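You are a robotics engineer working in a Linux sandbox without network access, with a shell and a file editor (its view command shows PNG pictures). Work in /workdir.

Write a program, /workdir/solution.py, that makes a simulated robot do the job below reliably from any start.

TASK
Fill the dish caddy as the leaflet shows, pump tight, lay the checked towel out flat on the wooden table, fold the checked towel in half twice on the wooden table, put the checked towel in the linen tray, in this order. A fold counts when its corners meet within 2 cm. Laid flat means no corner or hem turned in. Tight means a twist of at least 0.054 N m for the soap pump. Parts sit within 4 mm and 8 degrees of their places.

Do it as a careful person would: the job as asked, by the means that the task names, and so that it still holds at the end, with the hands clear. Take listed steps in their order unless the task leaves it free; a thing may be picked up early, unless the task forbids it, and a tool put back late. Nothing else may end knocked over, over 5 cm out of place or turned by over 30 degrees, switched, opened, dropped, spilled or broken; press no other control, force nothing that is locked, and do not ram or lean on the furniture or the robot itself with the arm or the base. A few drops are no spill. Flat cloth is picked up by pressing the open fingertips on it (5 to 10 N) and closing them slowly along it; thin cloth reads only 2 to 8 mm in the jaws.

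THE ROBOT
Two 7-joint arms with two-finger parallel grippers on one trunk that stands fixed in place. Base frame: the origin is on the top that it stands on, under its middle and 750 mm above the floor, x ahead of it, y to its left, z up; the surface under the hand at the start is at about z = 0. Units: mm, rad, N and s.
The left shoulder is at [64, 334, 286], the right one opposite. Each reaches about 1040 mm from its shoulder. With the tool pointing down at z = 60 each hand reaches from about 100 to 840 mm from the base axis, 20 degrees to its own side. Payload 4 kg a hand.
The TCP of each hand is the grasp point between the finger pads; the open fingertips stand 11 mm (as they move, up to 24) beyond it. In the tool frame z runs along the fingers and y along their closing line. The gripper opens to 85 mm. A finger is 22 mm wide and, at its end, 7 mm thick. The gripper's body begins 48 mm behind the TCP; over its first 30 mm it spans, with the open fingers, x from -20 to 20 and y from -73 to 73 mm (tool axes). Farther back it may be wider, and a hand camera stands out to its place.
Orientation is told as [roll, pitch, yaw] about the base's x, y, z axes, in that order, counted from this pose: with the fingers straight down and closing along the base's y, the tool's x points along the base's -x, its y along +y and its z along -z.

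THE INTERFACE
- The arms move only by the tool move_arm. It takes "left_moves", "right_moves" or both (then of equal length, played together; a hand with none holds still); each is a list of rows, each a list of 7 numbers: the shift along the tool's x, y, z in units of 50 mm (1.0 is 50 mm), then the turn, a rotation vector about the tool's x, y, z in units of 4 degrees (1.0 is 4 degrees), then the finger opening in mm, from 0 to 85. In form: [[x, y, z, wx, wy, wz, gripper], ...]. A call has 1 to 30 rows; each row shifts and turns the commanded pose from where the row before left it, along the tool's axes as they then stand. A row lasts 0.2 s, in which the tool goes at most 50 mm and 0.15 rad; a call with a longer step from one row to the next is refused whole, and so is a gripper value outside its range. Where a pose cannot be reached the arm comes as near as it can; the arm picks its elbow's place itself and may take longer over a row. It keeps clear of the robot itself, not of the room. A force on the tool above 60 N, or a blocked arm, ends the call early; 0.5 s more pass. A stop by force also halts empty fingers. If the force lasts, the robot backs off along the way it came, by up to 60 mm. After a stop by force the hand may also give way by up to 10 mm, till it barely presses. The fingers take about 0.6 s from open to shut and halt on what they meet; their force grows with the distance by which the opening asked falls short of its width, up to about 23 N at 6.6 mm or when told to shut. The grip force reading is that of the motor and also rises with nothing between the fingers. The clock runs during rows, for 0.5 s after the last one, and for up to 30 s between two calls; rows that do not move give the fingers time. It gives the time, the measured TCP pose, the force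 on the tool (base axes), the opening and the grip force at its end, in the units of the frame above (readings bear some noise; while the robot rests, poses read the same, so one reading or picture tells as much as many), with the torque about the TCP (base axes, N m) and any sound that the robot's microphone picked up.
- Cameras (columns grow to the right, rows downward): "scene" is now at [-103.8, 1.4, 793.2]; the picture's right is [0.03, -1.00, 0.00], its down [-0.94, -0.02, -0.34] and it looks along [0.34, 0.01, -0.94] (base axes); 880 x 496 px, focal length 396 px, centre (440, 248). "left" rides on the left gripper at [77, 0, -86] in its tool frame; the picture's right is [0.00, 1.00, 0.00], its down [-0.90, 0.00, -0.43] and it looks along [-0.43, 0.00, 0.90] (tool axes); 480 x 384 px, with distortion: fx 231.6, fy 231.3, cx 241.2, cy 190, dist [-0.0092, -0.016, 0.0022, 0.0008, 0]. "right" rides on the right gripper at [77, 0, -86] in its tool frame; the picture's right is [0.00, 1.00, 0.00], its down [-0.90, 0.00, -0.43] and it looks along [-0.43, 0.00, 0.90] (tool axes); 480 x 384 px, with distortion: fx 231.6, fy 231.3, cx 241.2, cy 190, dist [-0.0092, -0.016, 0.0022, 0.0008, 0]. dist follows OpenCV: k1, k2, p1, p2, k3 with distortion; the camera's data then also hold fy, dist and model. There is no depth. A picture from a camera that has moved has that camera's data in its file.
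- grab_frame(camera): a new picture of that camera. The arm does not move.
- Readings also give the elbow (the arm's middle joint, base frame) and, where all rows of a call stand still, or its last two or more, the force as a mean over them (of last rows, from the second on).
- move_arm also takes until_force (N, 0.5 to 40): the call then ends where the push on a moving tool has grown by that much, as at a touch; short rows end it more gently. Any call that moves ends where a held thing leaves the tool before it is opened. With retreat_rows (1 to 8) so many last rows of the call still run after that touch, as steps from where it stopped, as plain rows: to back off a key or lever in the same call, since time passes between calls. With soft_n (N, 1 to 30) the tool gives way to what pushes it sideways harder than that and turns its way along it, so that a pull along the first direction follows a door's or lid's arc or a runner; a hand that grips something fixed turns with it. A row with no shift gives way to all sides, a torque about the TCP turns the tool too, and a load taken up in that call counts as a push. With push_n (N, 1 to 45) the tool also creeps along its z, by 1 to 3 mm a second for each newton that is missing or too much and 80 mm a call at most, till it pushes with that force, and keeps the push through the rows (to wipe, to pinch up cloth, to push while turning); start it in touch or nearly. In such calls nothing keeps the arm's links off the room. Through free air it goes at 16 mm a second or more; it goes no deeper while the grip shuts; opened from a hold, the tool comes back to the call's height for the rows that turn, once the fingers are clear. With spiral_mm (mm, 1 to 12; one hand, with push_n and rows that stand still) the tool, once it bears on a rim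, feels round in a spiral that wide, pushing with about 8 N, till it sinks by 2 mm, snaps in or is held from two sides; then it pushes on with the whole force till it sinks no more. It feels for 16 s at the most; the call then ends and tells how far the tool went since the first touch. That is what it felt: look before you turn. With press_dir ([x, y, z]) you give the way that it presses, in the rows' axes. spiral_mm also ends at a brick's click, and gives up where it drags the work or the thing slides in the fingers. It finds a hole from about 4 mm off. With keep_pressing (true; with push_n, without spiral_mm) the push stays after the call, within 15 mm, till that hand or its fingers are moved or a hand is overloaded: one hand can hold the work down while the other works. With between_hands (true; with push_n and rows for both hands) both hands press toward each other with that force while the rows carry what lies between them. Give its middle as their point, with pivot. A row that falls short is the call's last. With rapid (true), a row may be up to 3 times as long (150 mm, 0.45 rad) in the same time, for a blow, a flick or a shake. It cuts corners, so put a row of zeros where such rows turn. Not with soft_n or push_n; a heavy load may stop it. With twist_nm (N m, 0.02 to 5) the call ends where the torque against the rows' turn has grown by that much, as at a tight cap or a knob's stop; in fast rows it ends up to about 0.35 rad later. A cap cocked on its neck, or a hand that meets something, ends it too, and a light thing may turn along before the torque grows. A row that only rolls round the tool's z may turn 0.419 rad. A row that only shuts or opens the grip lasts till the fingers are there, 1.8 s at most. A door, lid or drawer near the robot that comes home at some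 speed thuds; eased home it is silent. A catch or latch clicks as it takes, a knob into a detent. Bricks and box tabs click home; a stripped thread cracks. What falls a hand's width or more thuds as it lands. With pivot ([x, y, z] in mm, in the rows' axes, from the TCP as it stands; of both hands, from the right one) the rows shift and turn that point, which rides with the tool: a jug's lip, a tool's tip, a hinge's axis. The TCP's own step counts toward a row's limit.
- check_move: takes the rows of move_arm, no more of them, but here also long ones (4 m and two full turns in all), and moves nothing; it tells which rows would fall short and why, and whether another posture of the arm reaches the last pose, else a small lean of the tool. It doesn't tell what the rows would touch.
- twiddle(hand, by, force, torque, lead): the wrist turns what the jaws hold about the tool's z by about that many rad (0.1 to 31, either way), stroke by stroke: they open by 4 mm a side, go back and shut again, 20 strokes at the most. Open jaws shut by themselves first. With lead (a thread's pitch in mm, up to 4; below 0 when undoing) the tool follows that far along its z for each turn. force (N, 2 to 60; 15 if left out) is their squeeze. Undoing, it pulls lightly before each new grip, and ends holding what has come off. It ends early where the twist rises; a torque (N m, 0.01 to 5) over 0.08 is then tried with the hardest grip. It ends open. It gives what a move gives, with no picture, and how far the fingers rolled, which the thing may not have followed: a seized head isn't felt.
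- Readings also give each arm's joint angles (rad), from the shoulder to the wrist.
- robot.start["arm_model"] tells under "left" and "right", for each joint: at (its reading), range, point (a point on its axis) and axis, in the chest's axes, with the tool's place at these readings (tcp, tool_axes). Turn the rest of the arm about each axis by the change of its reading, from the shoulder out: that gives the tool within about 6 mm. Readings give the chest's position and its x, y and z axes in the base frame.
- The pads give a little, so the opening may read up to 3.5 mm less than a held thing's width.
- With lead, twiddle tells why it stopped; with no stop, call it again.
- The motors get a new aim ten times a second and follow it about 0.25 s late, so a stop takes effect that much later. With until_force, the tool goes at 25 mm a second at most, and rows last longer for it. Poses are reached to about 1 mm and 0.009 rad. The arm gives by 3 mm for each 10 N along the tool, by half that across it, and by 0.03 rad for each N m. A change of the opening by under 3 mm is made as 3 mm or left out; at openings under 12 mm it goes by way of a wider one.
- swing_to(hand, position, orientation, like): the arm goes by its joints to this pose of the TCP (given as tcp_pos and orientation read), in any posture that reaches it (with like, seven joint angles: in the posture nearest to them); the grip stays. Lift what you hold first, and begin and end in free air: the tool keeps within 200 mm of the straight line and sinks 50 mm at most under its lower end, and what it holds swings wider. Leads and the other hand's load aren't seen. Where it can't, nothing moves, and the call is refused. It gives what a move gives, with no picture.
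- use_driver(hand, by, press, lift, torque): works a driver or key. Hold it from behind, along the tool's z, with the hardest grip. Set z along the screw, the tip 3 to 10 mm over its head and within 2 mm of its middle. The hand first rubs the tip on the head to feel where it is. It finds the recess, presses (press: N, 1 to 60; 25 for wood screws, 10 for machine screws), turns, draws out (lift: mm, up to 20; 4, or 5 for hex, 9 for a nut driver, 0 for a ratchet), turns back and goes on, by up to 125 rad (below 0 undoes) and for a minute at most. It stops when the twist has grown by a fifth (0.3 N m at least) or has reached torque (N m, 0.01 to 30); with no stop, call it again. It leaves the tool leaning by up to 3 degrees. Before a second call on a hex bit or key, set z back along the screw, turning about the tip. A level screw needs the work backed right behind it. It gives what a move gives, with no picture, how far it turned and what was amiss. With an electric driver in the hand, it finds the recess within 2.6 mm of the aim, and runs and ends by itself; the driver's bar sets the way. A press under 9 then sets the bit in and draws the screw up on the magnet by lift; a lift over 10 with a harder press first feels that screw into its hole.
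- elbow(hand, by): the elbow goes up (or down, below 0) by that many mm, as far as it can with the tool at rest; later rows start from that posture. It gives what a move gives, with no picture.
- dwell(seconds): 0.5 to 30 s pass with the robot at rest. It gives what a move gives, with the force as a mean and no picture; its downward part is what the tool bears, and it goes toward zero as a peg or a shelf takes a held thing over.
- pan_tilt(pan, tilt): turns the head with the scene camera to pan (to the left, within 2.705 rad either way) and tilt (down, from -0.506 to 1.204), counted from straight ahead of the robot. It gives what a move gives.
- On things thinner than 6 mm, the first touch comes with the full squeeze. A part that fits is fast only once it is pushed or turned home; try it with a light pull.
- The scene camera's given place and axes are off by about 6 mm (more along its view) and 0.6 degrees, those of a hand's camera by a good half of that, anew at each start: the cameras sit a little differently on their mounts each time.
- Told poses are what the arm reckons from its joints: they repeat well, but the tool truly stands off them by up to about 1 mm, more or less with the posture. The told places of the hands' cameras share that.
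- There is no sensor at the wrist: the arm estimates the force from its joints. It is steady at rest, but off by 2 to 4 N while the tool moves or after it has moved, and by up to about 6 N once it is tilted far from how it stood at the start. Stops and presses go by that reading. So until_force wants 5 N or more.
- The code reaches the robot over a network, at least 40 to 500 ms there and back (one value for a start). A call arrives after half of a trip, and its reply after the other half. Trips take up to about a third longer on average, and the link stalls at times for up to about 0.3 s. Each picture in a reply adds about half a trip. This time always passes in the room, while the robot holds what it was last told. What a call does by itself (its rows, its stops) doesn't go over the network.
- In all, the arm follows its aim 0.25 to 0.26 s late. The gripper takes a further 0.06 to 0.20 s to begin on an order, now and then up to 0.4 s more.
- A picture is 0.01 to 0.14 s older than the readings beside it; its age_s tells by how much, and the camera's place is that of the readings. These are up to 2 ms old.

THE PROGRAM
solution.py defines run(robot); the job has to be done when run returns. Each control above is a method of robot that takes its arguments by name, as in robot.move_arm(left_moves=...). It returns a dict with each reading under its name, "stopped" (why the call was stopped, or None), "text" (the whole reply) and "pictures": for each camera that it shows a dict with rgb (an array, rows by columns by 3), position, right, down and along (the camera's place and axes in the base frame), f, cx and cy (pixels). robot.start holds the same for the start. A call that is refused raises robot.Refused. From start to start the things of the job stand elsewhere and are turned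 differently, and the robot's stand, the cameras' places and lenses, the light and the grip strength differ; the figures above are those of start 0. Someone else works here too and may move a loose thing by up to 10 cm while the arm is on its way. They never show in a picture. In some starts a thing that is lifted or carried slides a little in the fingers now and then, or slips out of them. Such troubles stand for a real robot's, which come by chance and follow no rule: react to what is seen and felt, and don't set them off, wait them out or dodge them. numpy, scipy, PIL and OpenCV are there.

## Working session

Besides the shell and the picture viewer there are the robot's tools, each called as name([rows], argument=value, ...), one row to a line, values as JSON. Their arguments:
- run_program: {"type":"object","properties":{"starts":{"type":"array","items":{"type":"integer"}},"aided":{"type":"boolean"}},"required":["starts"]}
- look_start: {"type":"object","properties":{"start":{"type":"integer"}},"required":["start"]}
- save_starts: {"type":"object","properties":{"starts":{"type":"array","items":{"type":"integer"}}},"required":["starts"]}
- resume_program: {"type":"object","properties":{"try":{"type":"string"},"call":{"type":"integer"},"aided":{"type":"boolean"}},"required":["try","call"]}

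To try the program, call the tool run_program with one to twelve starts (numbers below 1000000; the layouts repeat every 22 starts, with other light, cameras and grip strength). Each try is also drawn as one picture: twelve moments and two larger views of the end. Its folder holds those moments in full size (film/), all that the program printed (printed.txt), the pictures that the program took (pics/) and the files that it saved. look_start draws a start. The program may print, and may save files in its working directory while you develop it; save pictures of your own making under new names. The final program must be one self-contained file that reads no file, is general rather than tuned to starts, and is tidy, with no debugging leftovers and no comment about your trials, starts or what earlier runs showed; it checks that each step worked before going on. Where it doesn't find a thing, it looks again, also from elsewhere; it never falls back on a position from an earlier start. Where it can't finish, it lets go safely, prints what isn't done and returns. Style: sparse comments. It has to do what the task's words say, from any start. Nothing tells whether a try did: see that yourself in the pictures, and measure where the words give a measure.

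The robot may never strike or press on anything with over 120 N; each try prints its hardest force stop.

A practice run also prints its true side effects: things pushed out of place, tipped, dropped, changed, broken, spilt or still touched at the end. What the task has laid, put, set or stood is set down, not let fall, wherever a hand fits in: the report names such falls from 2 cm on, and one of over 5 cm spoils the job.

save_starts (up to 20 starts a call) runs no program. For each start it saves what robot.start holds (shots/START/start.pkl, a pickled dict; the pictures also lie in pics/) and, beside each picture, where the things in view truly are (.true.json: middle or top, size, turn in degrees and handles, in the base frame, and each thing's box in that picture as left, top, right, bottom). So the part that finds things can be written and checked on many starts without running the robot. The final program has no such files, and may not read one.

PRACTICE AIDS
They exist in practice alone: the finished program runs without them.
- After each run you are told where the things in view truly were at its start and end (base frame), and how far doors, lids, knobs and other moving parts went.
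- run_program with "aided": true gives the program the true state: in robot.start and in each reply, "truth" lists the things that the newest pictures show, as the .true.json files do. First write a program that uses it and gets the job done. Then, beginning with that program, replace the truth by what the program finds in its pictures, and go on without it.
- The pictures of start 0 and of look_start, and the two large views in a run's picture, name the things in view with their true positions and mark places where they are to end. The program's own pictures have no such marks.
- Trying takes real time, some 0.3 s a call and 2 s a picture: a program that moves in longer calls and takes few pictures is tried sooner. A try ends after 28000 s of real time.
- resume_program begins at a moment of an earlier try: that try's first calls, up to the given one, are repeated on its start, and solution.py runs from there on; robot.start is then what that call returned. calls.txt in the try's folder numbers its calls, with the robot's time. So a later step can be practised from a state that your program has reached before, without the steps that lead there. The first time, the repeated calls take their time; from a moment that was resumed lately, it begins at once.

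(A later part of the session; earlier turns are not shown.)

```bash
cd /workdir; cat dev/towel.py
```

```text
# ---------------------------------------------------------------- the tray

TRAY = Shape([(np.vstack([lathe((18, 0), (18, 28), middle=c, sides=24) for c in frame((274, 194), (0, 0, 0))]), "plain")],
             spacing=8, cores=[np.array([vec(146, 106, 0) * flat(a) / np.abs(flat(a)).max() + 24 * UP
                                         for a in turns(360, 10)])])
RIM = vec(0, -113, 32)
LEVEL = (15, 15, 0.01, 0.01, 0.01, 80)


def reaching(arm, p, yaw, free=0.0):
    """Tool axes for a point: fingers down, leaning no more than it takes, toward yaw + free if that will do."""
    out = heading(p - arm.point[0])
    leans = sorted(np.arange(-0.7, 1.3, 0.05), key=abs)
    for way, lean in [(yaw + free, a) for a in leans if abs(a) < 0.42] + [(out, a) for a in leans]:
        q, margin = arm.solve(p, down(way, lean) @ rz(way - out - math.pi))
        if margin > 0.06 and q[3] > 0.55:
            return down(way, lean) @ rz(way - yaw)
    raise Failed("a place is out of reach")


class Tray:
    """Finds the linen tray and slides it by its rim with the left hand."""

    def __init__(self, rig):
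        self.rig, self.home, self.seen = rig, None, None

    def find(self):
        """Returns the scene picture that shows the tray."""
        rig = self.rig
        for y in (None, -60, 300):
            if y:
                rig.fly({"left": (vec(520, y, 330), reaching(rig.arm["left"], vec(520, y, 330), -2.5))}, 250)
            view = rig.look("scene")
            guesses = Evidence([view], (60, -350), (620, 560), TRAY.tones, 5, 32).guesses(
                TRAY, [(np.eye(3), turns(180, 4) - math.pi / 2, [0])], 3)
            self.seen = max((refine(guess, [view], spread=LEVEL) for guess in guesses), key=lambda t: t.score)
            if self.seen.score > SURE:
                return view
        raise Failed("the linen tray was not found")

    def true_scene_camera(self):
        """Measures the tray with the right hand's camera, and corrects the scene camera's mount by it."""
        rig, view, views = self.rig, self.find(), []
        for yaw, slant in ((1.5, 0.3), (2.1, 0.4)):
            rig.fly({"right": eye(self.seen.p, yaw, 370, slant)}, 200)
            views.append(rig.look("right"))
        true = settle(self.seen.nudged, LEVEL, views, reaches=(16, 12, 8, 6, 4, 3, 2, 1.5))

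        def place(x):
            rig.offset["scene"] = x
            view.mount(x)
            return true

        if true.score < SURE or settle(place, (6, 6, 8, 10, 10, 10), [view], reaches=(12, 9, 6, 4, 3, 2, 1.5)).score < SURE:
            rig.offset["scene"] = np.zeros(6)
            raise Failed("the linen tray is not where it was")

    def stands_at(self, goal):
        return norm(self.seen.p - goal.p) < 14 and norm(rotvec(self.seen.R.T @ goal.R)) < 0.1

    def from_rim(self, point):
        return abs(np.max(np.abs(self.seen.own(point)[:2]) - (153, 113)))

    def is_hindered(self, cloth, goal):
        """Whether the towel lies on the tray or in its way."""
        way = blend((self.seen.p, self.seen.R), (goal.p, goal.R), np.linspace(0, 1, 6))[0]
        return room(cloth.edge + 10 * UP, [Thing(TRAY, *pose) for pose in way]) < -5

    def slide(self, goal):
        rig, hand = self.rig, "left"
        start, end = ((t.world(RIM), down(heading(-t.R[:, 0]))) for t in (self.seen, goal))
        rig.grip[hand] = 28.0
        rig.fly({hand: (start[0] + 45 * UP, start[1])}, 130)
        try:
            if rig.move({hand: start}, step=12, until_force=10):
                raise Failed("the fingers met something on the way to the tray's rim")
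            rig.trace({hand: [start] * 5}, [20, 12, 0, 0, 0])
            if not 2 < rig.width(hand) < 7:
                raise Failed("the tray's rim is not between the fingers")
            self.home = self.home or self.seen
            rig.move({hand: (end[0] + 2 * UP, end[1])}, step=20, ease=True)
        finally:
            let_go(rig, [hand], 24)


# ---------------------------------------------------------------- holding cloth

SIDE = {"left": 1, "right": -1}
ABREAST = math.pi / 2
TIPS = 24.0
INSET, SWEEP = 24.0, 30.0
ROUNDS = 200
FLANK, OVERHANG = 7.0, {1: 18.0, 2: 22.0}
PATH = (-150, 160), (-60, 136), (-8, 86), (28, 42), (44, 24)
SHEAR = 7.0
STAGES = "laying the towel flat", "its first fold", "its second fold", "putting it in the tray"
FIRST_FOLD = [(-45, -155, 270, 90), (70, -180, 270, 90), (70, -180, 175, 90), (-80, -180, 180, 90), (-160, -150, 195, 60),
              (-200, -75, 200, 30), (-200, 5, 200, 0), (-200, 55, 175, 0), (-200, 160, 32, 0), (-200, 185, 11, 0)]
EXCESS = (16, 16), (20, 10), (15, 13)
Spot = collections.namedtuple("Spot", "point yaw inward", defaults=[np.zeros(3)])


def fingertips(arm, tip, yaw, free=0.0):
    """The pose that puts the shut fingertips at a point."""
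    R = reaching(arm, tip + TIPS * UP, yaw, free)
    return tip - TIPS * R[:, 2], R


def wrist_room(arm, stops):
    """How far the wrist stays from the end of its turn through these (point, yaw)."""
    angles = np.array([yaw - heading(p - arm.point[0]) for p, yaw in stops])
    angles += angles[0] % (2 * math.pi) - angles[0]
    return min(angles.min(), 2 * math.pi - angles.max(), 0.45)


class Hold:
    """One hand or both that take the towel by their spots and carry it as one."""

    def __init__(self, rig, spots, ahead=()):
        self.rig, self.spots, self.free = rig, spots, 0.0
        self.bearing = heading(spots["left"].point - spots["right"].point) if len(spots) == 2 else 0.0
        self.measure([spot.point for spot in spots.values()])

        def merit(twist):
            facing = sum(math.cos(twist[hand]) * SIDE[hand] > 0.5 for hand in spots)
            room = [wrist_room(rig.arm[hand], [(self.place(hand, centre, bearing), twist[hand] + bearing)
                                               for centre, bearing in [(self.centre, self.bearing), *ahead]])
                    for hand in spots]
            return sum(room) - 0.1 * facing - 10 * (facing == 2 and self.half < 135)

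        self.twist = max(({hand: spots[hand].yaw - self.bearing + flip for hand, flip in zip(spots, flips)}
                          for flips in itertools.product((0, math.pi), repeat=len(spots))), key=merit)

    def measure(self, points=None):
        points = points or [self.rig.pos(hand) + TIPS * self.rig.axes(hand)[:, 2] for hand in self.spots]
        self.centre, self.half = np.mean(points, axis=0), norm((points[0] - points[-1])[:2]) / 2

    def place(self, hand, centre, bearing):
        return centre + SIDE[hand] * self.half * flat(bearing)

    def poses(self, centre, bearing):
        return {hand: fingertips(self.rig.arm[hand], self.place(hand, centre, bearing), self.twist[hand] + bearing,
                                 self.free) for hand in self.spots}

    def over_spots(self, z):
        return {hand: fingertips(self.rig.arm[hand], at_height(spot.point, z), self.twist[hand] + self.bearing)
                for hand, spot in self.spots.items()}

    def stroke(self, widths, shifts, push):
        """Shuts or opens the fingers on the table; at a hem the hand goes along, so that the inner finger rests."""
        rig = self.rig
        rig.trace({hand: [(rig.pos(hand) + spot.inward * shift, rig.axes(hand)) for shift in shifts]
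                   for hand, spot in self.spots.items()}, widths, push_n=push)

    def press(self, opening, push, z=6):
        self.rig.move(self.over_spots(z), step=25)
        self.stroke([opening] * 6, [0] * 6, push)

    def pinch(self, opening, push):
        """Presses the open fingertips on the cloth and closes them along it."""
        rig = self.rig
        self.press(opening, push)
        widths = [*np.linspace(opening, 0, round(opening / 7.5) + 1)[1:], 0, 0, 0, 0]
        try:
            self.stroke(widths, [0.45 * (opening - width) for width in [opening, opening, *widths[:-2]]], push)
        except Slipped:
            self.stroke([8, 4, 0, 0, 0, 0], [0] * 6, push)
        self.measure()
        self.try_lift(at_height(self.centre, 28), 16)

    def try_lift(self, point, widest):
        """Lifts a little, and puts the cloth back unless all the fingers hold it."""
        rig, start = self.rig, self.centre
        with contextlib.suppress(Slipped):
            self.carry([point], step=11)
        if not all(1 < rig.width(hand) < widest for hand in self.spots):
            note('  MISS', [rig.width(h) for h in self.spots])
            with contextlib.suppress(Slipped):
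                self.carry([start + 6 * UP], step=12)
            let_go(rig, self.spots)
            raise Failed("the fingers missed the cloth")

    def slide(self, centre, bearing, push):
        """Presses on the cloth and takes it along over the table."""
        rig, turn = self.rig, bearing - self.bearing
        n = math.ceil((norm((centre - self.centre)[:2]) + abs(turn) * max(self.half, 55)) / 5)
        rig.trace({hand: [(rig.pos(hand) + at_height(self.place(hand, self.centre + t * (centre - self.centre),
                                                                self.bearing + t * turn) - spot.point, 0),
                           rz(t * turn) @ rig.axes(hand)) for t in np.arange(1, n + 1) / n]
                   for hand, spot in self.spots.items()}, push_n=push)

    def scoop(self, flank, out=-7, z=11):
        """Takes all layers of an edge that stands out over the table: the outer fingers lift it from below.

        They bring it in over the table before the jaws shut, which would else draw the top layer along.
        """
        rig, flanks = self.rig, dict.fromkeys(self.spots, flank)

        def pose(hand, out, z, tilt, width=OPEN):
            R = rot([0, tilt, 0]) @ down(self.twist[hand] + self.bearing)
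            pad = vec(flanks[hand] + out, self.spots[hand].point[1], z)
            return pad - width / 2 * vec(math.cos(tilt), 0, -math.sin(tilt)) - tip_length(width) * R[:, 2], R

        def go(*place, step):
            rig.move({hand: pose(hand, *place) for hand in self.spots}, step=step)

        go(40, 45, 0.3, step=30)
        go(28, -28, 0.4, step=20)
        go(10, -30, 0.6, step=8)
        for hand in self.spots:
            if not rig.move({hand: pose(hand, -12, -30, 0.6)}, step=2, until_force=5):
                raise Failed("the table's edge was not felt")
            flanks[hand] += (rig.pos(hand) - pose(hand, 0, -30, 0.6)[0])[0]
        note('flanks', flanks)
        go(3, -30, 0.6, step=5)
        go(3, 4, 0.5, step=5)
        go(out, z, 0.45, step=5)
        widths = [*np.linspace(OPEN, 0, 12)[1:], 0, 0, 0]
        rig.trace({hand: [pose(hand, out, z, 0.45, w) for w in [OPEN, *widths[:-1]]] for hand in self.spots}, widths)
        note('scooped', [rig.width(h) for h in HANDS])
        if not all(1 < rig.width(hand) < 9 for hand in self.spots):
            with contextlib.suppress(Slipped):
                rig.trace({hand: [pose(hand, out, z, 0.45, w) for w in (0, 10, 30, 50, 70, OPEN)] for hand in self.spots},
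                          [15, 35, 55, 70, OPEN, OPEN])
            rig.grip.update(dict.fromkeys(self.spots, OPEN))
            go(40, z, 0.45, step=10)
            raise Failed("the fingers did not close on the cloth")
        self.measure()
        self.half -= 1.5
        self.free = math.pi / 2
        self.try_lift(self.centre + (-20, 0, 40), 9)

    def carry(self, points, bearing=None, step=35):
        """Takes the middle between the fingertips through these points. A turn is made on the way to the first."""
        rig, bearing = self.rig, self.bearing if bearing is None else bearing
        paths = {hand: [rig.pose(hand)] for hand in self.spots}
        for centre in points:
            goals, turn = self.poses(centre, bearing), bearing - self.bearing
            angle = max(blend(paths[hand][-1], goal, [])[1] for hand, goal in goals.items())
            n = math.ceil(max((norm(centre - self.centre) + abs(turn) * self.half) / step, angle / 0.09, 1))
            for hand, goal in goals.items():
                fractions = np.arange(1, n + 1) / n
                for t, (p, R) in zip(fractions, blend(paths[hand][-1], goal, fractions)[0]):
                    bulge = flat(self.bearing + t * turn) - (1 - t) * flat(self.bearing) - t * flat(bearing)
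                    paths[hand].append((p + SIDE[hand] * self.half * bulge, R))
            self.centre, self.bearing = centre, bearing
        stopped = rig.trace({hand: path[1:] for hand, path in paths.items()})
        if stopped or any(norm(rig.pos(hand) - path[-1][0]) > 15 for hand, path in paths.items()):
            raise Failed(stopped or "a hand fell short of its goal")

    def stretch(self):
        """Moves the hands apart till the cloth between them is taut."""
        self.half = DIAGONAL / 2 - 20
        self.rig.move(self.poses(self.centre, self.bearing), step=4, until_force=6)
        self.measure()
        self.half -= 5

    def wipe_off(self, way, opening):
        """Lets go while moving on, so that the edge which stands in the fingers falls forward."""
        rig = self.rig
        with contextlib.suppress(Slipped):
            rig.trace({hand: [(rig.pos(hand) + shift * way, rig.axes(hand)) for shift in (0, 0, 5, 10, 15, 20, 30, 40, 50)]
                       for hand in self.spots}, [13, 20, min(opening, 30), *[opening] * 6])
        let_go(rig, self.spots, opening)

    def smooth_out(self):
        """Lets go while pressing, so that the outer fingers stroke the pinched corners flat."""
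        self.stroke([0] * 4, [0] * 4, 8)
        with contextlib.suppress(Slipped):
            self.stroke([*np.linspace(13, 56, 7), 56, 56], -np.linspace(0, SWEEP, 9), 8)
        let_go(self.rig, self.spots, 56)


def let_go(rig, hands, opening=40):
    with contextlib.suppress(Slipped):
        if any(rig.grip[hand] < opening for hand in hands):
            rig.trace({hand: [rig.pose(hand)] * 4 for hand in hands}, [15, opening, opening, opening])
    rig.grip.update({hand: opening for hand in hands})
    lift_off(rig, hands)


def lift_off(rig, hands):
    with contextlib.suppress(Slipped):
        rig.shift([hand for hand in hands if rig.pos(hand)[2] < 200], 70 * UP, step=25)


# ---------------------------------------------------------------- the towel's steps

class Towel:
    """Lays the towel out, folds it twice and puts it in the tray."""

    def __init__(self, rig, middle):
        self.rig, self.middle, self.tray = rig, middle, Tray(rig)
        self.aside = Thing(TRAY, (385, middle + 415, 0))
        self.brink = self.last = self.folds = self.led = self.spans = self.facing = None
        self.touches = self.hangs = self.misses = self.ironed = self.pushes = 0
        self.landed = False
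        self.random = np.random.default_rng(0)

    def park(self, hands=HANDS):
        goals = {hand: (vec(460, self.middle + SIDE[hand] * 470, 290), down(-SIDE[hand] * 1.57)) for hand in hands}
        with contextlib.suppress(Short):
            self.rig.fly(goals, 150)
        for hand, (p, R) in goals.items():
< truncated lines 307-454 >
...ther: Spot(corner - 290 * way, yaw)}, (), 14)
        rig.move(hold.over_spots(9), step=25)
        rig.trace({other: [rig.pose(other)] * 6}, push_n=8, keep_pressing=True)
        for reach in (-75, -30, 15):
            p, R = fingertips(rig.arm[hand], at_height(corner + reach * way, 3.5), hold.twist[hand] + hold.bearing)
            rig.move({hand: (p + UP * (11 * abs(R[2, 0]) + 14 * abs(R[2, 1])), R)}, step=10)
        lift_off(rig, HANDS)

    def iron(self, cloth, spots):
        """Strokes outward over corners and presses their tips, which lays curled ones down; then draws them on."""
        rig, hold = self.rig, self.hover(cloth, spots, (), 0)

        def pose(hand, back, height):
            tip = at_height(spots[hand].point - back * flat(spots[hand].yaw), 2 ** (self.folds + 1) + height)
            p, R = fingertips(rig.arm[hand], tip, hold.twist[hand] + hold.bearing)
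            return p + 11 * R[:, 0] * np.clip(10 * R[2, 0], -1, 1), R

        for back, height, step in ((45, 12, 25), (28, 5, 8), (5, 2, 6)):
            rig.move({hand: pose(hand, back, height) for hand in spots}, step=step)
        hold.stroke([0] * 6, [0] * 6, 7)
        if any(spot.inward.any() for spot in spots.values()):
            hold.stroke([0] * 6, [0.25, 0.5, 0.75, 1, 1, 1], 7)
        lift_off(rig, spots)

    def shear(self, ring):
        """By how much the far hem should move to the left: a slight shear lets the upper half of the first fold fall short."""
        near, far = sorted((ring[:2], ring[2:]), key=lambda hem: hem[:, 0].sum())
        along = unit(ring[0] - ring[1] + ring[3] - ring[2])
        return SHEAR - (far - near).mean(0) @ along * np.sign(along[1])

    def iron_corners(self, cloth, ring):
        """Irons the towel's own corners; on the flat towel, a pull along a diagonal also squares the weave."""
        def spot(i, pull=0.0):
            way = unit(unit(ring[i] - ring[i - 1]) + unit(ring[i] - ring[(i + 1) % 4]))
            return Spot(ring[i], heading(way), pull * unit(ring[i] - ring[i - 2]))

        self.ironed += 1
        if self.folds == 0:
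            pairs = [sorted(pair, key=lambda i: -ring[i, 1]) for pair in ((0, 2), (1, 3))]
            pulls = [max(self.shear(ring) * np.sign(ring[a, 0] - ring[b, 0]), 0) for a, b in pairs]
            for pull, pair in sorted(zip(pulls, pairs))[self.ironed > 1 and self.lie_down(cloth, ring):]:
                note('pull %.1f' % pull)
                self.iron(cloth, {hand: spot(i, (0.42 * pull + 4) * (pull > 2)) for hand, i in zip(HANDS, pair)})
        else:
            self.iron(cloth, {hand: spot(i) for hand, i in zip(HANDS, self.loose(ring))})

    def loose(self, ring):
        """Which corners are not on the last crease, the left hand's first."""
        if self.folds == 0:
            return range(4)
        across, along = (ring[:, 1], ring[:, 0]) if self.folds == 1 else (-ring @ flat(self.facing), ring[:, 1])
        return sorted(np.argsort(across)[:2], key=lambda i: -along[i])

    def lie_down(self, cloth, ring):
        return all(cloth.corner_near(ring[i], 13) for i in self.loose(ring))

    def repeats(self, *ends):
        """Whether these are just the places that the towel was last spread by."""
        return bool(self.led) and all(not end.hems and min(norm((end.point - p)[:2]) for p in self.led) < 85 for end in ends)

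    def open_up(self, cloth):
        """One move toward a towel that lies flat."""
        ring, options = cloth.rectangle(SIZES[0], (45, 65), (18, 18), 25), []
        if ring is not None:
            tips, blunt = cloth.reaches(ring)
            blunt |= [self.ironed > 1 and not cloth.corner_near(p, 13) for p in ring]
            near, far = sorted(([0, 1], [2, 3]), key=lambda hem: ring[hem, 0].sum())
            unrolled = sides(ring).min() > BREADTH - 22
            worse, better = sorted((near, far), key=lambda hem: norm(tips[hem[0]] - tips[hem[1]]))
            flaws = [i for i in (far + near if unrolled else far) if blunt[i]]
            note('tips', tips[:, :2].round().tolist(), blunt, sides(tips) - np.tile(SIZES[0], 2))
            roomy = ring[:, 0].min() > 135 and all(self.tray.from_rim(p) > 30 for p in ring)
            if self.touches < 3 and roomy and (flaws or unrolled):
                self.touches += 1
                if flaws and (self.touches != 2 or not unrolled):
                    return self.skim(cloth, ring[flaws[self.touches // 2 % len(flaws)]])
                return self.smooth(cloth, tips[worse], tips[better])
            if self.landed and (any(blunt[near]) or not unrolled):
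                # That hem curls under as it lands: spreading by the other one turns the towel over.
                hems = [(unit(ring[i - 1] - ring[i]), unit(ring[(i + 1) % 4] - ring[i])) for i in far]
                options = [self.by_ends(cloth, *(Corner(tips[i], sum(h), h) for i, h in zip(far, hems)), flip=True)]
        self.hangs += 1
        hull = cloth.edge[spatial.ConvexHull(cloth.edge[:, :2]).vertices]
        widest = max(itertools.combinations(hull, 2), key=lambda pair: norm(pair[0] - pair[1]))
        spans = [(corner, cloth.tip_at(cloth.farthest(corner.point))) for corner in cloth.corners]
        spans = sorted(spans, key=lambda pair: -norm(pair[0].point - pair[1].point)) + [[*map(cloth.tip_at, widest)]]
        pairs = cloth.long_hems() + [(a, b) for a, b in spans if norm(a.point - b.point) > (360 if a.hems else 400)]
        options += [self.by_ends(cloth, *pair) for pair in pairs if not self.repeats(*pair)]
        options = [option for option in options if option[1]]
        if not options or self.hangs > (6 if cloth.area < 0.7 * LENGTH * BREADTH else 11):
            return self.draw_out(cloth)
        go_on, spots = options[self.misses // 2 % len(options)]
        return go_on(cloth, spots)

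    def fold_once(self, cloth, ring):
        """Lifts the cloth by the middle of its long hems, so that its halves hang together, and lays it down.

        The ends are drawn in over the table's edge first: a curled corner would else land turned under.
        """
        tips, along = cloth.reaches(ring)[0], unit(ring[0] - ring[1])
        near, far = sorted((ring[hem].mean(0) + along * (along @ (tips - ring)[hem].mean(0))
                            for hem in ([0, 1], [2, 3])), key=lambda p: p[0])
        way, origin = unit(far - near), vec(self.brink, self.middle, 0)
        spots = {"left": Spot(far - 20 * way, heading(way)), "right": Spot(near + 20 * way, heading(way))}
        hold = self.take(cloth, spots, [(origin + place, math.radians(bearing)) for *place, bearing in FIRST_FOLD])
        self.folds, self.spans = 1, [BREADTH] * 2
        hold.half += 1
        hold.carry([at_height(hold.centre, 270)], step=25)
        for bearing, stops in itertools.groupby(FIRST_FOLD, key=lambda stop: stop[3]):
            hold.carry([origin + stop[:3] for stop in stops], math.radians(bearing), step=18)
        let_go(self.rig, HANDS)

    def near_and_far(self, ring):
        """The ends, left one first, of the near side and of the far one, which is placed by the near one once it droops."""
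        pairs = (ring[1:3], ring[[3, 0]]) if self.folds == 1 else (ring[:2], ring[2:])
        near, far = (side[np.argsort(-side[:, 1])] for side in sorted(pairs, key=lambda side: side[:, 0].sum()))
        if far[:, 0].max() < self.brink + 5:
            self.spans = np.linalg.norm(far - near, axis=1)
        return near, [a + span * unit(b - a) for a, b, span in zip(near, far, self.spans)]

    def overhangs(self, ends):
        off = [abs(p[0] - self.brink - FLANK - OVERHANG[self.folds]) for p in ends]
        return max(off) < min(4 + self.pushes, 10) and abs(ends[0][1] + ends[1][1]) < 30

    def push_out(self, cloth, ends):
        """Slides the folded cloth till one side stands out over the table's edge."""
        along = unit(ends[0] - ends[1])
        spots = {hand: Spot(p - 70 * np.cross(along, UP) - 38 * SIDE[hand] * along, heading(along) - ABREAST)
                 for hand, p in zip(HANDS, ends)}
        goal = vec(self.brink + FLANK + OVERHANG[self.folds] - 70, 0, 0)
        hold = self.hover(cloth, spots, [(goal, ABREAST)], 14)
        self.pushes += 1
        hold.press(14, 8, 4 + 5 * self.folds)
        hold.slide(goal, ABREAST, 8)
        lift_off(self.rig, HANDS)

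    def take_side(self, cloth, ends, ahead=()):
        inset = 19 + 9 * (self.misses % 3)
        spots = {hand: Spot(vec(self.brink, p[1] - inset * SIDE[hand], 0), ABREAST) for hand, p in zip(HANDS, ends)}
        hold = self.hover(cloth, spots, ahead, OPEN)
        self.misses += 1
        hold.scoop(self.brink + FLANK)
        self.misses = self.pushes = 0
        return hold

    def fold_again(self, cloth, ring):
        """Turns the side that stands out over onto the opposite one."""
        goals, ends = self.near_and_far(ring)
        hold = self.take_side(cloth, ends, [(np.mean(goals, 0), ABREAST)])
        self.folds, self.spans, self.facing, self.ironed = 2, [BREADTH / 2] * 2, math.pi, 0
        flap = np.mean(ends, 0)[0] - self.brink - FLANK + 23
        way, bearing = unit(np.mean(goals, 0) - np.mean(ends, 0)), heading(goals[0] - goals[1])
        end = at_height(np.mean(goals, 0), 0) - flap * way
        hold.carry([end - 150 * way + 135 * UP], bearing, step=15)
        hold.carry([end - back * way + z * UP for back, z in ((120, 125), (15, 32), (0, 18))], step=15)
        hold.wipe_off(way, 40)

    def turn_round(self, cloth, ring):
        """Turns the folded towel under one pressing hand, till its open side faces the table's edge."""
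        rig, centre, turn = self.rig, ring.mean(0), -self.facing % (2 * math.pi)
        hand, goal = HANDS[int(centre[1] < -60)], vec(self.brink - 165, 0, 0)
        hold = self.hover(cloth, {hand: Spot(centre, self.facing)}, [(goal, turn)], 80)
        hold.press(80, 8, 12)
        before = rig.axes(hand)
        try:
            hold.slide(goal, turn, 8)
        finally:
            self.facing += spin_between(before, rig.axes(hand))
        hold.slide(centre + (self.brink + FLANK + OVERHANG[2] - BREADTH / 4 - goal[0], 0, 0), 0, 8)
        lift_off(rig, [hand])

    def stow(self, cloth, ends, tray):
        """Takes the folded towel by its open side, all corners together, and draws it in over the tray's rim."""
        bearing = heading(-tray.R[:, 0]) % (2 * math.pi)
        hold = self.take_side(cloth, ends, [(tray.p, bearing)])
        hold.carry([vec(self.brink - 80, 0, 196)], step=20)
        hold.carry([tray.world(vec(0, PATH[0][0], 196))], bearing, step=20)
        hold.carry([tray.world(vec(0, y, z)) for y, z in PATH], step=15)
        hold.wipe_off(tray.R[:, 1] * 0.65 + 0.2 * UP, 20)

    def recover(self, why):
        """Gets both hands free; a towel that one hand still holds is laid down first."""
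        rig = self.rig
        print(f"towel: {why}")
        holding = [hand for hand in HANDS if rig.grip[hand] == 0 and rig.width(hand) > 1 and
                   (rig.pos(hand)[2] > 75 or rig.pos(hand)[0] > self.brink - 150)]
        free = [hand for hand in HANDS if hand not in holding[:1]]
        with contextlib.suppress(Failed):
            let_go(rig, free)
            self.park(free)
            for hand in holding[:1]:
                self.trail(hand)
        with contextlib.suppress(Failed):
            if any(rig.grip[hand] == 0 for hand in HANDS):
                let_go(rig, HANDS)

    def outline(self, cloth):
        """The ring of corners if the towel lies flat, or as the last fold should have left it."""
        if self.folds:
            droops = cloth.edge[:, 0].max() > self.brink + 5
            less, more = (np.roll(vec(*give), self.folds - 1) for give in ((18 * droops, 0), (7 * droops, 0)))
            ring = cloth.rectangle(SIZES[self.folds], 16 + less, EXCESS[self.folds] + more, 11)
            note('lie down', ring is not None and self.lie_down(cloth, ring))
            if ring is not None and (droops or self.ironed < 2 or self.lie_down(cloth, ring)):
                return ring
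        ring, self.folds = cloth.rectangle(SIZES[0], (25, 18), EXCESS[0], 12), None
        if ring is not None:
            tips, blunt = cloth.reaches(ring)
            slack = np.tile(SIZES[0], 2) - sides(tips)
            note('slack', slack, blunt)
            self.folds = 0
            pleated = slack.max() > 11 + 2 * self.touches or sides(ring)[::2].mean() < LENGTH - 14
            if blunt.any() or pleated or (self.ironed > 1 and not self.lie_down(cloth, ring)):
                self.folds = None
        return ring

    def advance(self):
        """Looks how things lie and does the step that is next. Returns whether all is done."""
        tray = self.tray
        self.park()
        cloth = self.see(tray.find())
        if self.folds == 2 and cloth.lies_folded_in(tray.seen):
            if tray.stands_at(tray.home):
                return True
            return tray.slide(tray.home)
        ring = self.outline(cloth)
        ends = self.near_and_far(ring)[1] if self.folds else None
        if self.folds == 2:
            self.facing += wrap(heading(ring[1] - ring[2]) - self.facing, math.pi)
        askew = self.folds == 2 and math.cos(self.facing) < 0.9
        ready = self.folds and not askew and self.overhangs(ends)
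        place = Thing(TRAY, (370, ends[0][1] + 135, 0)) if ready and self.folds == 2 else self.aside
        if not tray.stands_at(place):
            return self.draw_out(cloth) if tray.is_hindered(cloth, place) else tray.slide(place)
        if self.folds is None:
            return self.open_up(cloth)
        amiss = not ready and not self.lie_down(cloth, ring)
        if not self.ironed or (self.ironed < 2 and amiss) or (self.ironed < 3 and not self.folds and abs(self.shear(ring)) > 4):
            return self.iron_corners(cloth, ring)
        if self.folds == 0:
            return self.fold_once(cloth, ring)
        if askew:
            return self.turn_round(cloth, ring)
        if not ready:
            return self.push_out(cloth, ends)
        return self.fold_again(cloth, ring) if self.folds == 1 else self.stow(cloth, ends, tray.seen)

    def undone(self):
        return list(STAGES[0 if self.folds is None else self.folds + 1:])

    def put_away(self):
        self.rig.call("pan_tilt", pan=0, tilt=1.1)
        for _ in range(ROUNDS):
            try:
                if self.brink is None:
                    self.park()
                    self.tray.true_scene_camera()
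                    self.find_brink()
                if self.advance():
                    return
            except TROUBLE as why:
                self.recover(why)
        with contextlib.suppress(*TROUBLE):
            self.park()
            self.tray.find()
            if self.tray.home and not self.tray.is_hindered(self.see(), self.tray.home):
                self.tray.slide(self.tray.home)
        raise Failed("the towel could not be put away")
```

```bash
cd /workdir; sed -n 300,460p dev/towel.py
```

```text
        self.random = np.random.default_rng(0)

    def park(self, hands=HANDS):
        goals = {hand: (vec(460, self.middle + SIDE[hand] * 470, 290), down(-SIDE[hand] * 1.57)) for hand in hands}
        with contextlib.suppress(Short):
            self.rig.fly(goals, 150)
        for hand, (p, R) in goals.items():
            if self.rig.is_twisted(hand) or norm(self.rig.pos(hand) - p) > 50:
                self.rig.swing(hand, p, R)

    def see(self, view=None):
        return Cloth(view or self.rig.look("scene"), (100, self.middle - 390), (self.brink + 60, self.middle + 400))

    def find_brink(self):
        """Where the table ends, far from the robot."""
        self.park()
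        plan = Plan(self.rig.look("scene"), (450, self.middle - 250), (700, self.middle + 250), 2, 0)
        fall = np.diff(cv2.GaussianBlur(plan.rgb, (0, 0), 1).mean(2), axis=0)
        self.brink = float(plan.points[np.argmin(np.median(fall, axis=1)), 0, 0]) - 6

    def can_pinch(self, hand, point):
        return (190 < norm(at_height(point - self.rig.arm[hand].point[0], 0)) < 710 and norm(point[:2]) > 130 and
                point[0] < self.brink - 6 and point[1] > self.middle - 375 and self.tray.from_rim(point) > 36)

    def hover(self, cloth, spots, ahead, opening):
        """Brings the hands over their spots, and makes sure that the towel still lies as it was seen."""
        rig, hold = self.rig, Hold(self.rig, spots, ahead)
        rig.grip.update({hand: opening for hand in spots})
        rig.fly(hold.over_spots(80), 140)
        if cloth.has_moved(rig.look("scene")):
            raise Failed("the towel has been moved")
        return hold

    def take(self, cloth, spots, ahead=(), opening=38):
        hold = self.hover(cloth, spots, ahead, opening)
        self.misses, self.ironed = self.misses + 1, 0
        hold.pinch(opening, min(6 + 2 * self.misses, 12))
        self.misses = self.touches = 0
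        return hold

    def by_hands(self, pair):
        spots = dict(zip(HANDS, sorted(pair, key=lambda spot: -spot.point[1])))
        return spots if all(self.can_pinch(hand, spot.point) for hand, spot in spots.items()) else None

    def trail(self, hand):
        """Lifts the towel clear by one hand and lays it across the table, or in a heap if the tray is there."""
        rig, side, arm = self.rig, SIDE[hand], self.rig.arm[hand]
        self.folds, self.led, self.hangs = None, None, 0
        rig.fly({hand: fingertips(arm, vec(400, rig.pos(hand)[1], 330), -side * 2.2)}, 280)
        start, end = {"left": (200, -240), "right": (-250, 195)}[hand] if self.tray.stands_at(self.aside) else (-200, -220)
        rig.move({hand: fingertips(arm, vec(460, self.middle + start, 545), -side * 2.2)}, ease=True)
        rig.move({hand: fingertips(arm, vec(310, self.middle + end, 21), -side * 2.2)}, step=40)
        self.last = rig.pos(hand)
        let_go(rig, [hand])

    def draw_out(self, cloth):
        """A first or fresh start: hangs the towel from a corner or a tip."""
        ways = [flat(a) for a in self.random.uniform(0, 2 * math.pi, 10)]
        away = cloth.centre if self.last is None else self.last
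        tips = sorted(cloth.corners * (self.misses < 2) + [*map(cloth.extremity, ways)],
                      key=lambda c: -norm(c.point - away) - (200 if self.last is None else 40) * bool(c.hems))
        for tip in tips + [Corner(cloth.centre, way) for way in ways]:
            yaw = cloth.grain(tip.point + 28 * tip.inward, heading(tip.inward))
            point = cloth.footing(tip.point + 28 * tip.inward, yaw, 4 + 4 * self.misses)
            for hand in HANDS[::1 if point[1] > 0 else -1]:
                if self.can_pinch(hand, point):
                    self.take(cloth, {hand: Spot(point, yaw)}, opening=42)
                    return self.trail(hand)
        raise Failed("the towel is out of reach")

    def by_ends(self, cloth, a, b, flip=False):
        """How to go on with a hem or a diagonal, and the spots to hold it by."""
        whole, pair = a.hems and b.hems and norm(a.point - b.point) > LENGTH - 65 and not flip, []
        for end, other in ((a, b), (b, a)):
            way = unit(other.point - end.point)
            if end.hems:
                along, across = sorted(end.hems, key=lambda hem: -hem @ way)
                point = end.point + 4 * min(self.misses, 2) * (along + across / 2)
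                pair.append(Spot(point + INSET * along + 13 * across, heading(along) + math.pi / 2, along) if whole else
                            Spot(point + 20 * along + 30 * across, heading(along)))
            else:
                way = unit(end.inward + way)
                yaw = cloth.grain(end.point + 28 * way, heading(way))
                pair.append(Spot(cloth.footing(end.point + 28 * way, yaw, 5 + 5 * self.misses), yaw))
        deeper = [spot._replace(point=spot.point + 35 * flat(spot.yaw)) for spot in pair]
        if whole:
            return self.lay_out, self.by_hands(pair)
        return self.spread, next(filter(None, map(self.by_hands, itertools.product(*zip(pair, deeper)))), None)

    def lanes(self, y):
        return [(vec(x, y, 0), ABREAST) for x in (self.brink, 250)]

    def draw_in(self, hold, x):
        """Hangs the cloth beyond the table's edge and draws it back over the edge, so that it trails flat."""
        y, out = hold.centre[1], self.brink + 50
        hold.carry([vec(out, y, hold.centre[2]), vec(out, y, 66), vec(out - 110, y, 31), vec(x, y, 21)], step=25)

    def spread(self, cloth, spots):
        """Opens the towel further, from any two places."""
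        hold = self.take(cloth, spots, self.lanes(self.middle - 20))
        self.landed = False
        hold.half -= 5
        hold.carry([at_height(hold.centre, 180)], step=45)
        hold.carry([vec(450, self.middle - 20, 310)], ABREAST)
        hold.stretch()
        self.draw_in(hold, self.brink - 240)
        while hold.centre[0] > 215:
            over = self.see().edge[:, 0].max() - (self.brink - 22)
            if over < 4:
                break
            hold.carry([hold.centre - (min(over + 5, 40), 0, 0)], step=20)
        hold.carry([at_height(hold.centre, 9)])
        self.led = [self.rig.pos(hand) for hand in HANDS]
        let_go(self.rig, HANDS)

    def lay_out(self, cloth, spots):
        """Hangs the towel from both corners of a long hem and lays it down, that hem leading as it did."""
        hold = self.take(cloth, spots, self.lanes(self.middle), opening=36)
        way = np.sign((hold.centre - cloth.centre) @ flat(hold.bearing - ABREAST))
        drop, half = BREADTH - 15, LENGTH / 2 - INSET - 16
        end = self.brink - 22 - BREADTH / 2 + way * (BREADTH / 2 - 13)
        hold.carry([at_height(hold.centre, 150)], step=45)
        hold.half = max(half, hold.half)
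        hold.carry([vec(380, self.middle, drop + 30)], ABREAST)
        if way > 0:
            path = (-drop - 35, drop + 30), (-drop - 35, drop), (-drop, drop - 12), (-30, 28), (0, 7)
        else:
            path = (drop + 80, drop + 30), (drop + 80, 120), (170, 105), (30, 28), (0, 7)
        hold.carry([vec(end + x, self.middle, z) for x, z in path], step=22)
        self.led, self.landed = None, way > 0
        hold.smooth_out()

    def smooth(self, cloth, hem, opposite):
        """Presses on both corners of a hem and draws them to where the opposite hem wants them."""
        hem = sorted(hem, key=lambda p: -p[1])
        along = unit(opposite[0] - opposite[1]) * np.sign((opposite[0] - opposite[1])[1])
        out = np.cross(along, UP) * np.sign(np.cross(along, UP) @ (hem[0] - opposite[0]))
        middle = np.mean(opposite, 0) + (BREADTH + 3) * out
        pulls = {hand: sum(way * max(way @ (middle - p) + more, 0)
                           for way, more in ((out, 0), (SIDE[hand] * along, LENGTH / 2 + 4)))
                 for hand, p in zip(HANDS, hem)}
        spots = {hand: Spot(p - 9 * SIDE[hand] * along - 11 * out, heading(along), pulls[hand])
                 for hand, p in zip(HANDS, hem)}
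        note('pulls', *pulls.values())
        hold = self.hover(cloth, spots, (), 14)
        hold.press(14, 7)
        hold.stroke([14] * 10, np.linspace(0.1, 1, 10), 7)
        lift_off(self.rig, HANDS)

    def skim(self, cloth, corner):
        """One hand holds the cloth down while the other skims outward over a corner, which turns back a flap."""
        rig, way = self.rig, unit(np.sign(corner - cloth.centre) * (1, 1, 0))
        hand, other = HANDS[::1 if way[1] > 0 else -1]
        yaw = heading(way) + math.pi / 2
        hold = self.hover(cloth, {hand: Spot(corner - 75 * way, yaw), other: Spot(corner - 290 * way, yaw)}, (), 14)
        rig.move(hold.over_spots(9), step=25)
        rig.trace({other: [rig.pose(other)] * 6}, push_n=8, keep_pressing=True)
        for reach in (-75, -30, 15):
            p, R = fingertips(rig.arm[hand], at_height(corner + reach * way, 3.5), hold.twist[hand] + hold.bearing)
            rig.move({hand: (p + UP * (11 * abs(R[2, 0]) + 14 * abs(R[2, 1])), R)}, step=10)
        lift_off(rig, HANDS)
```

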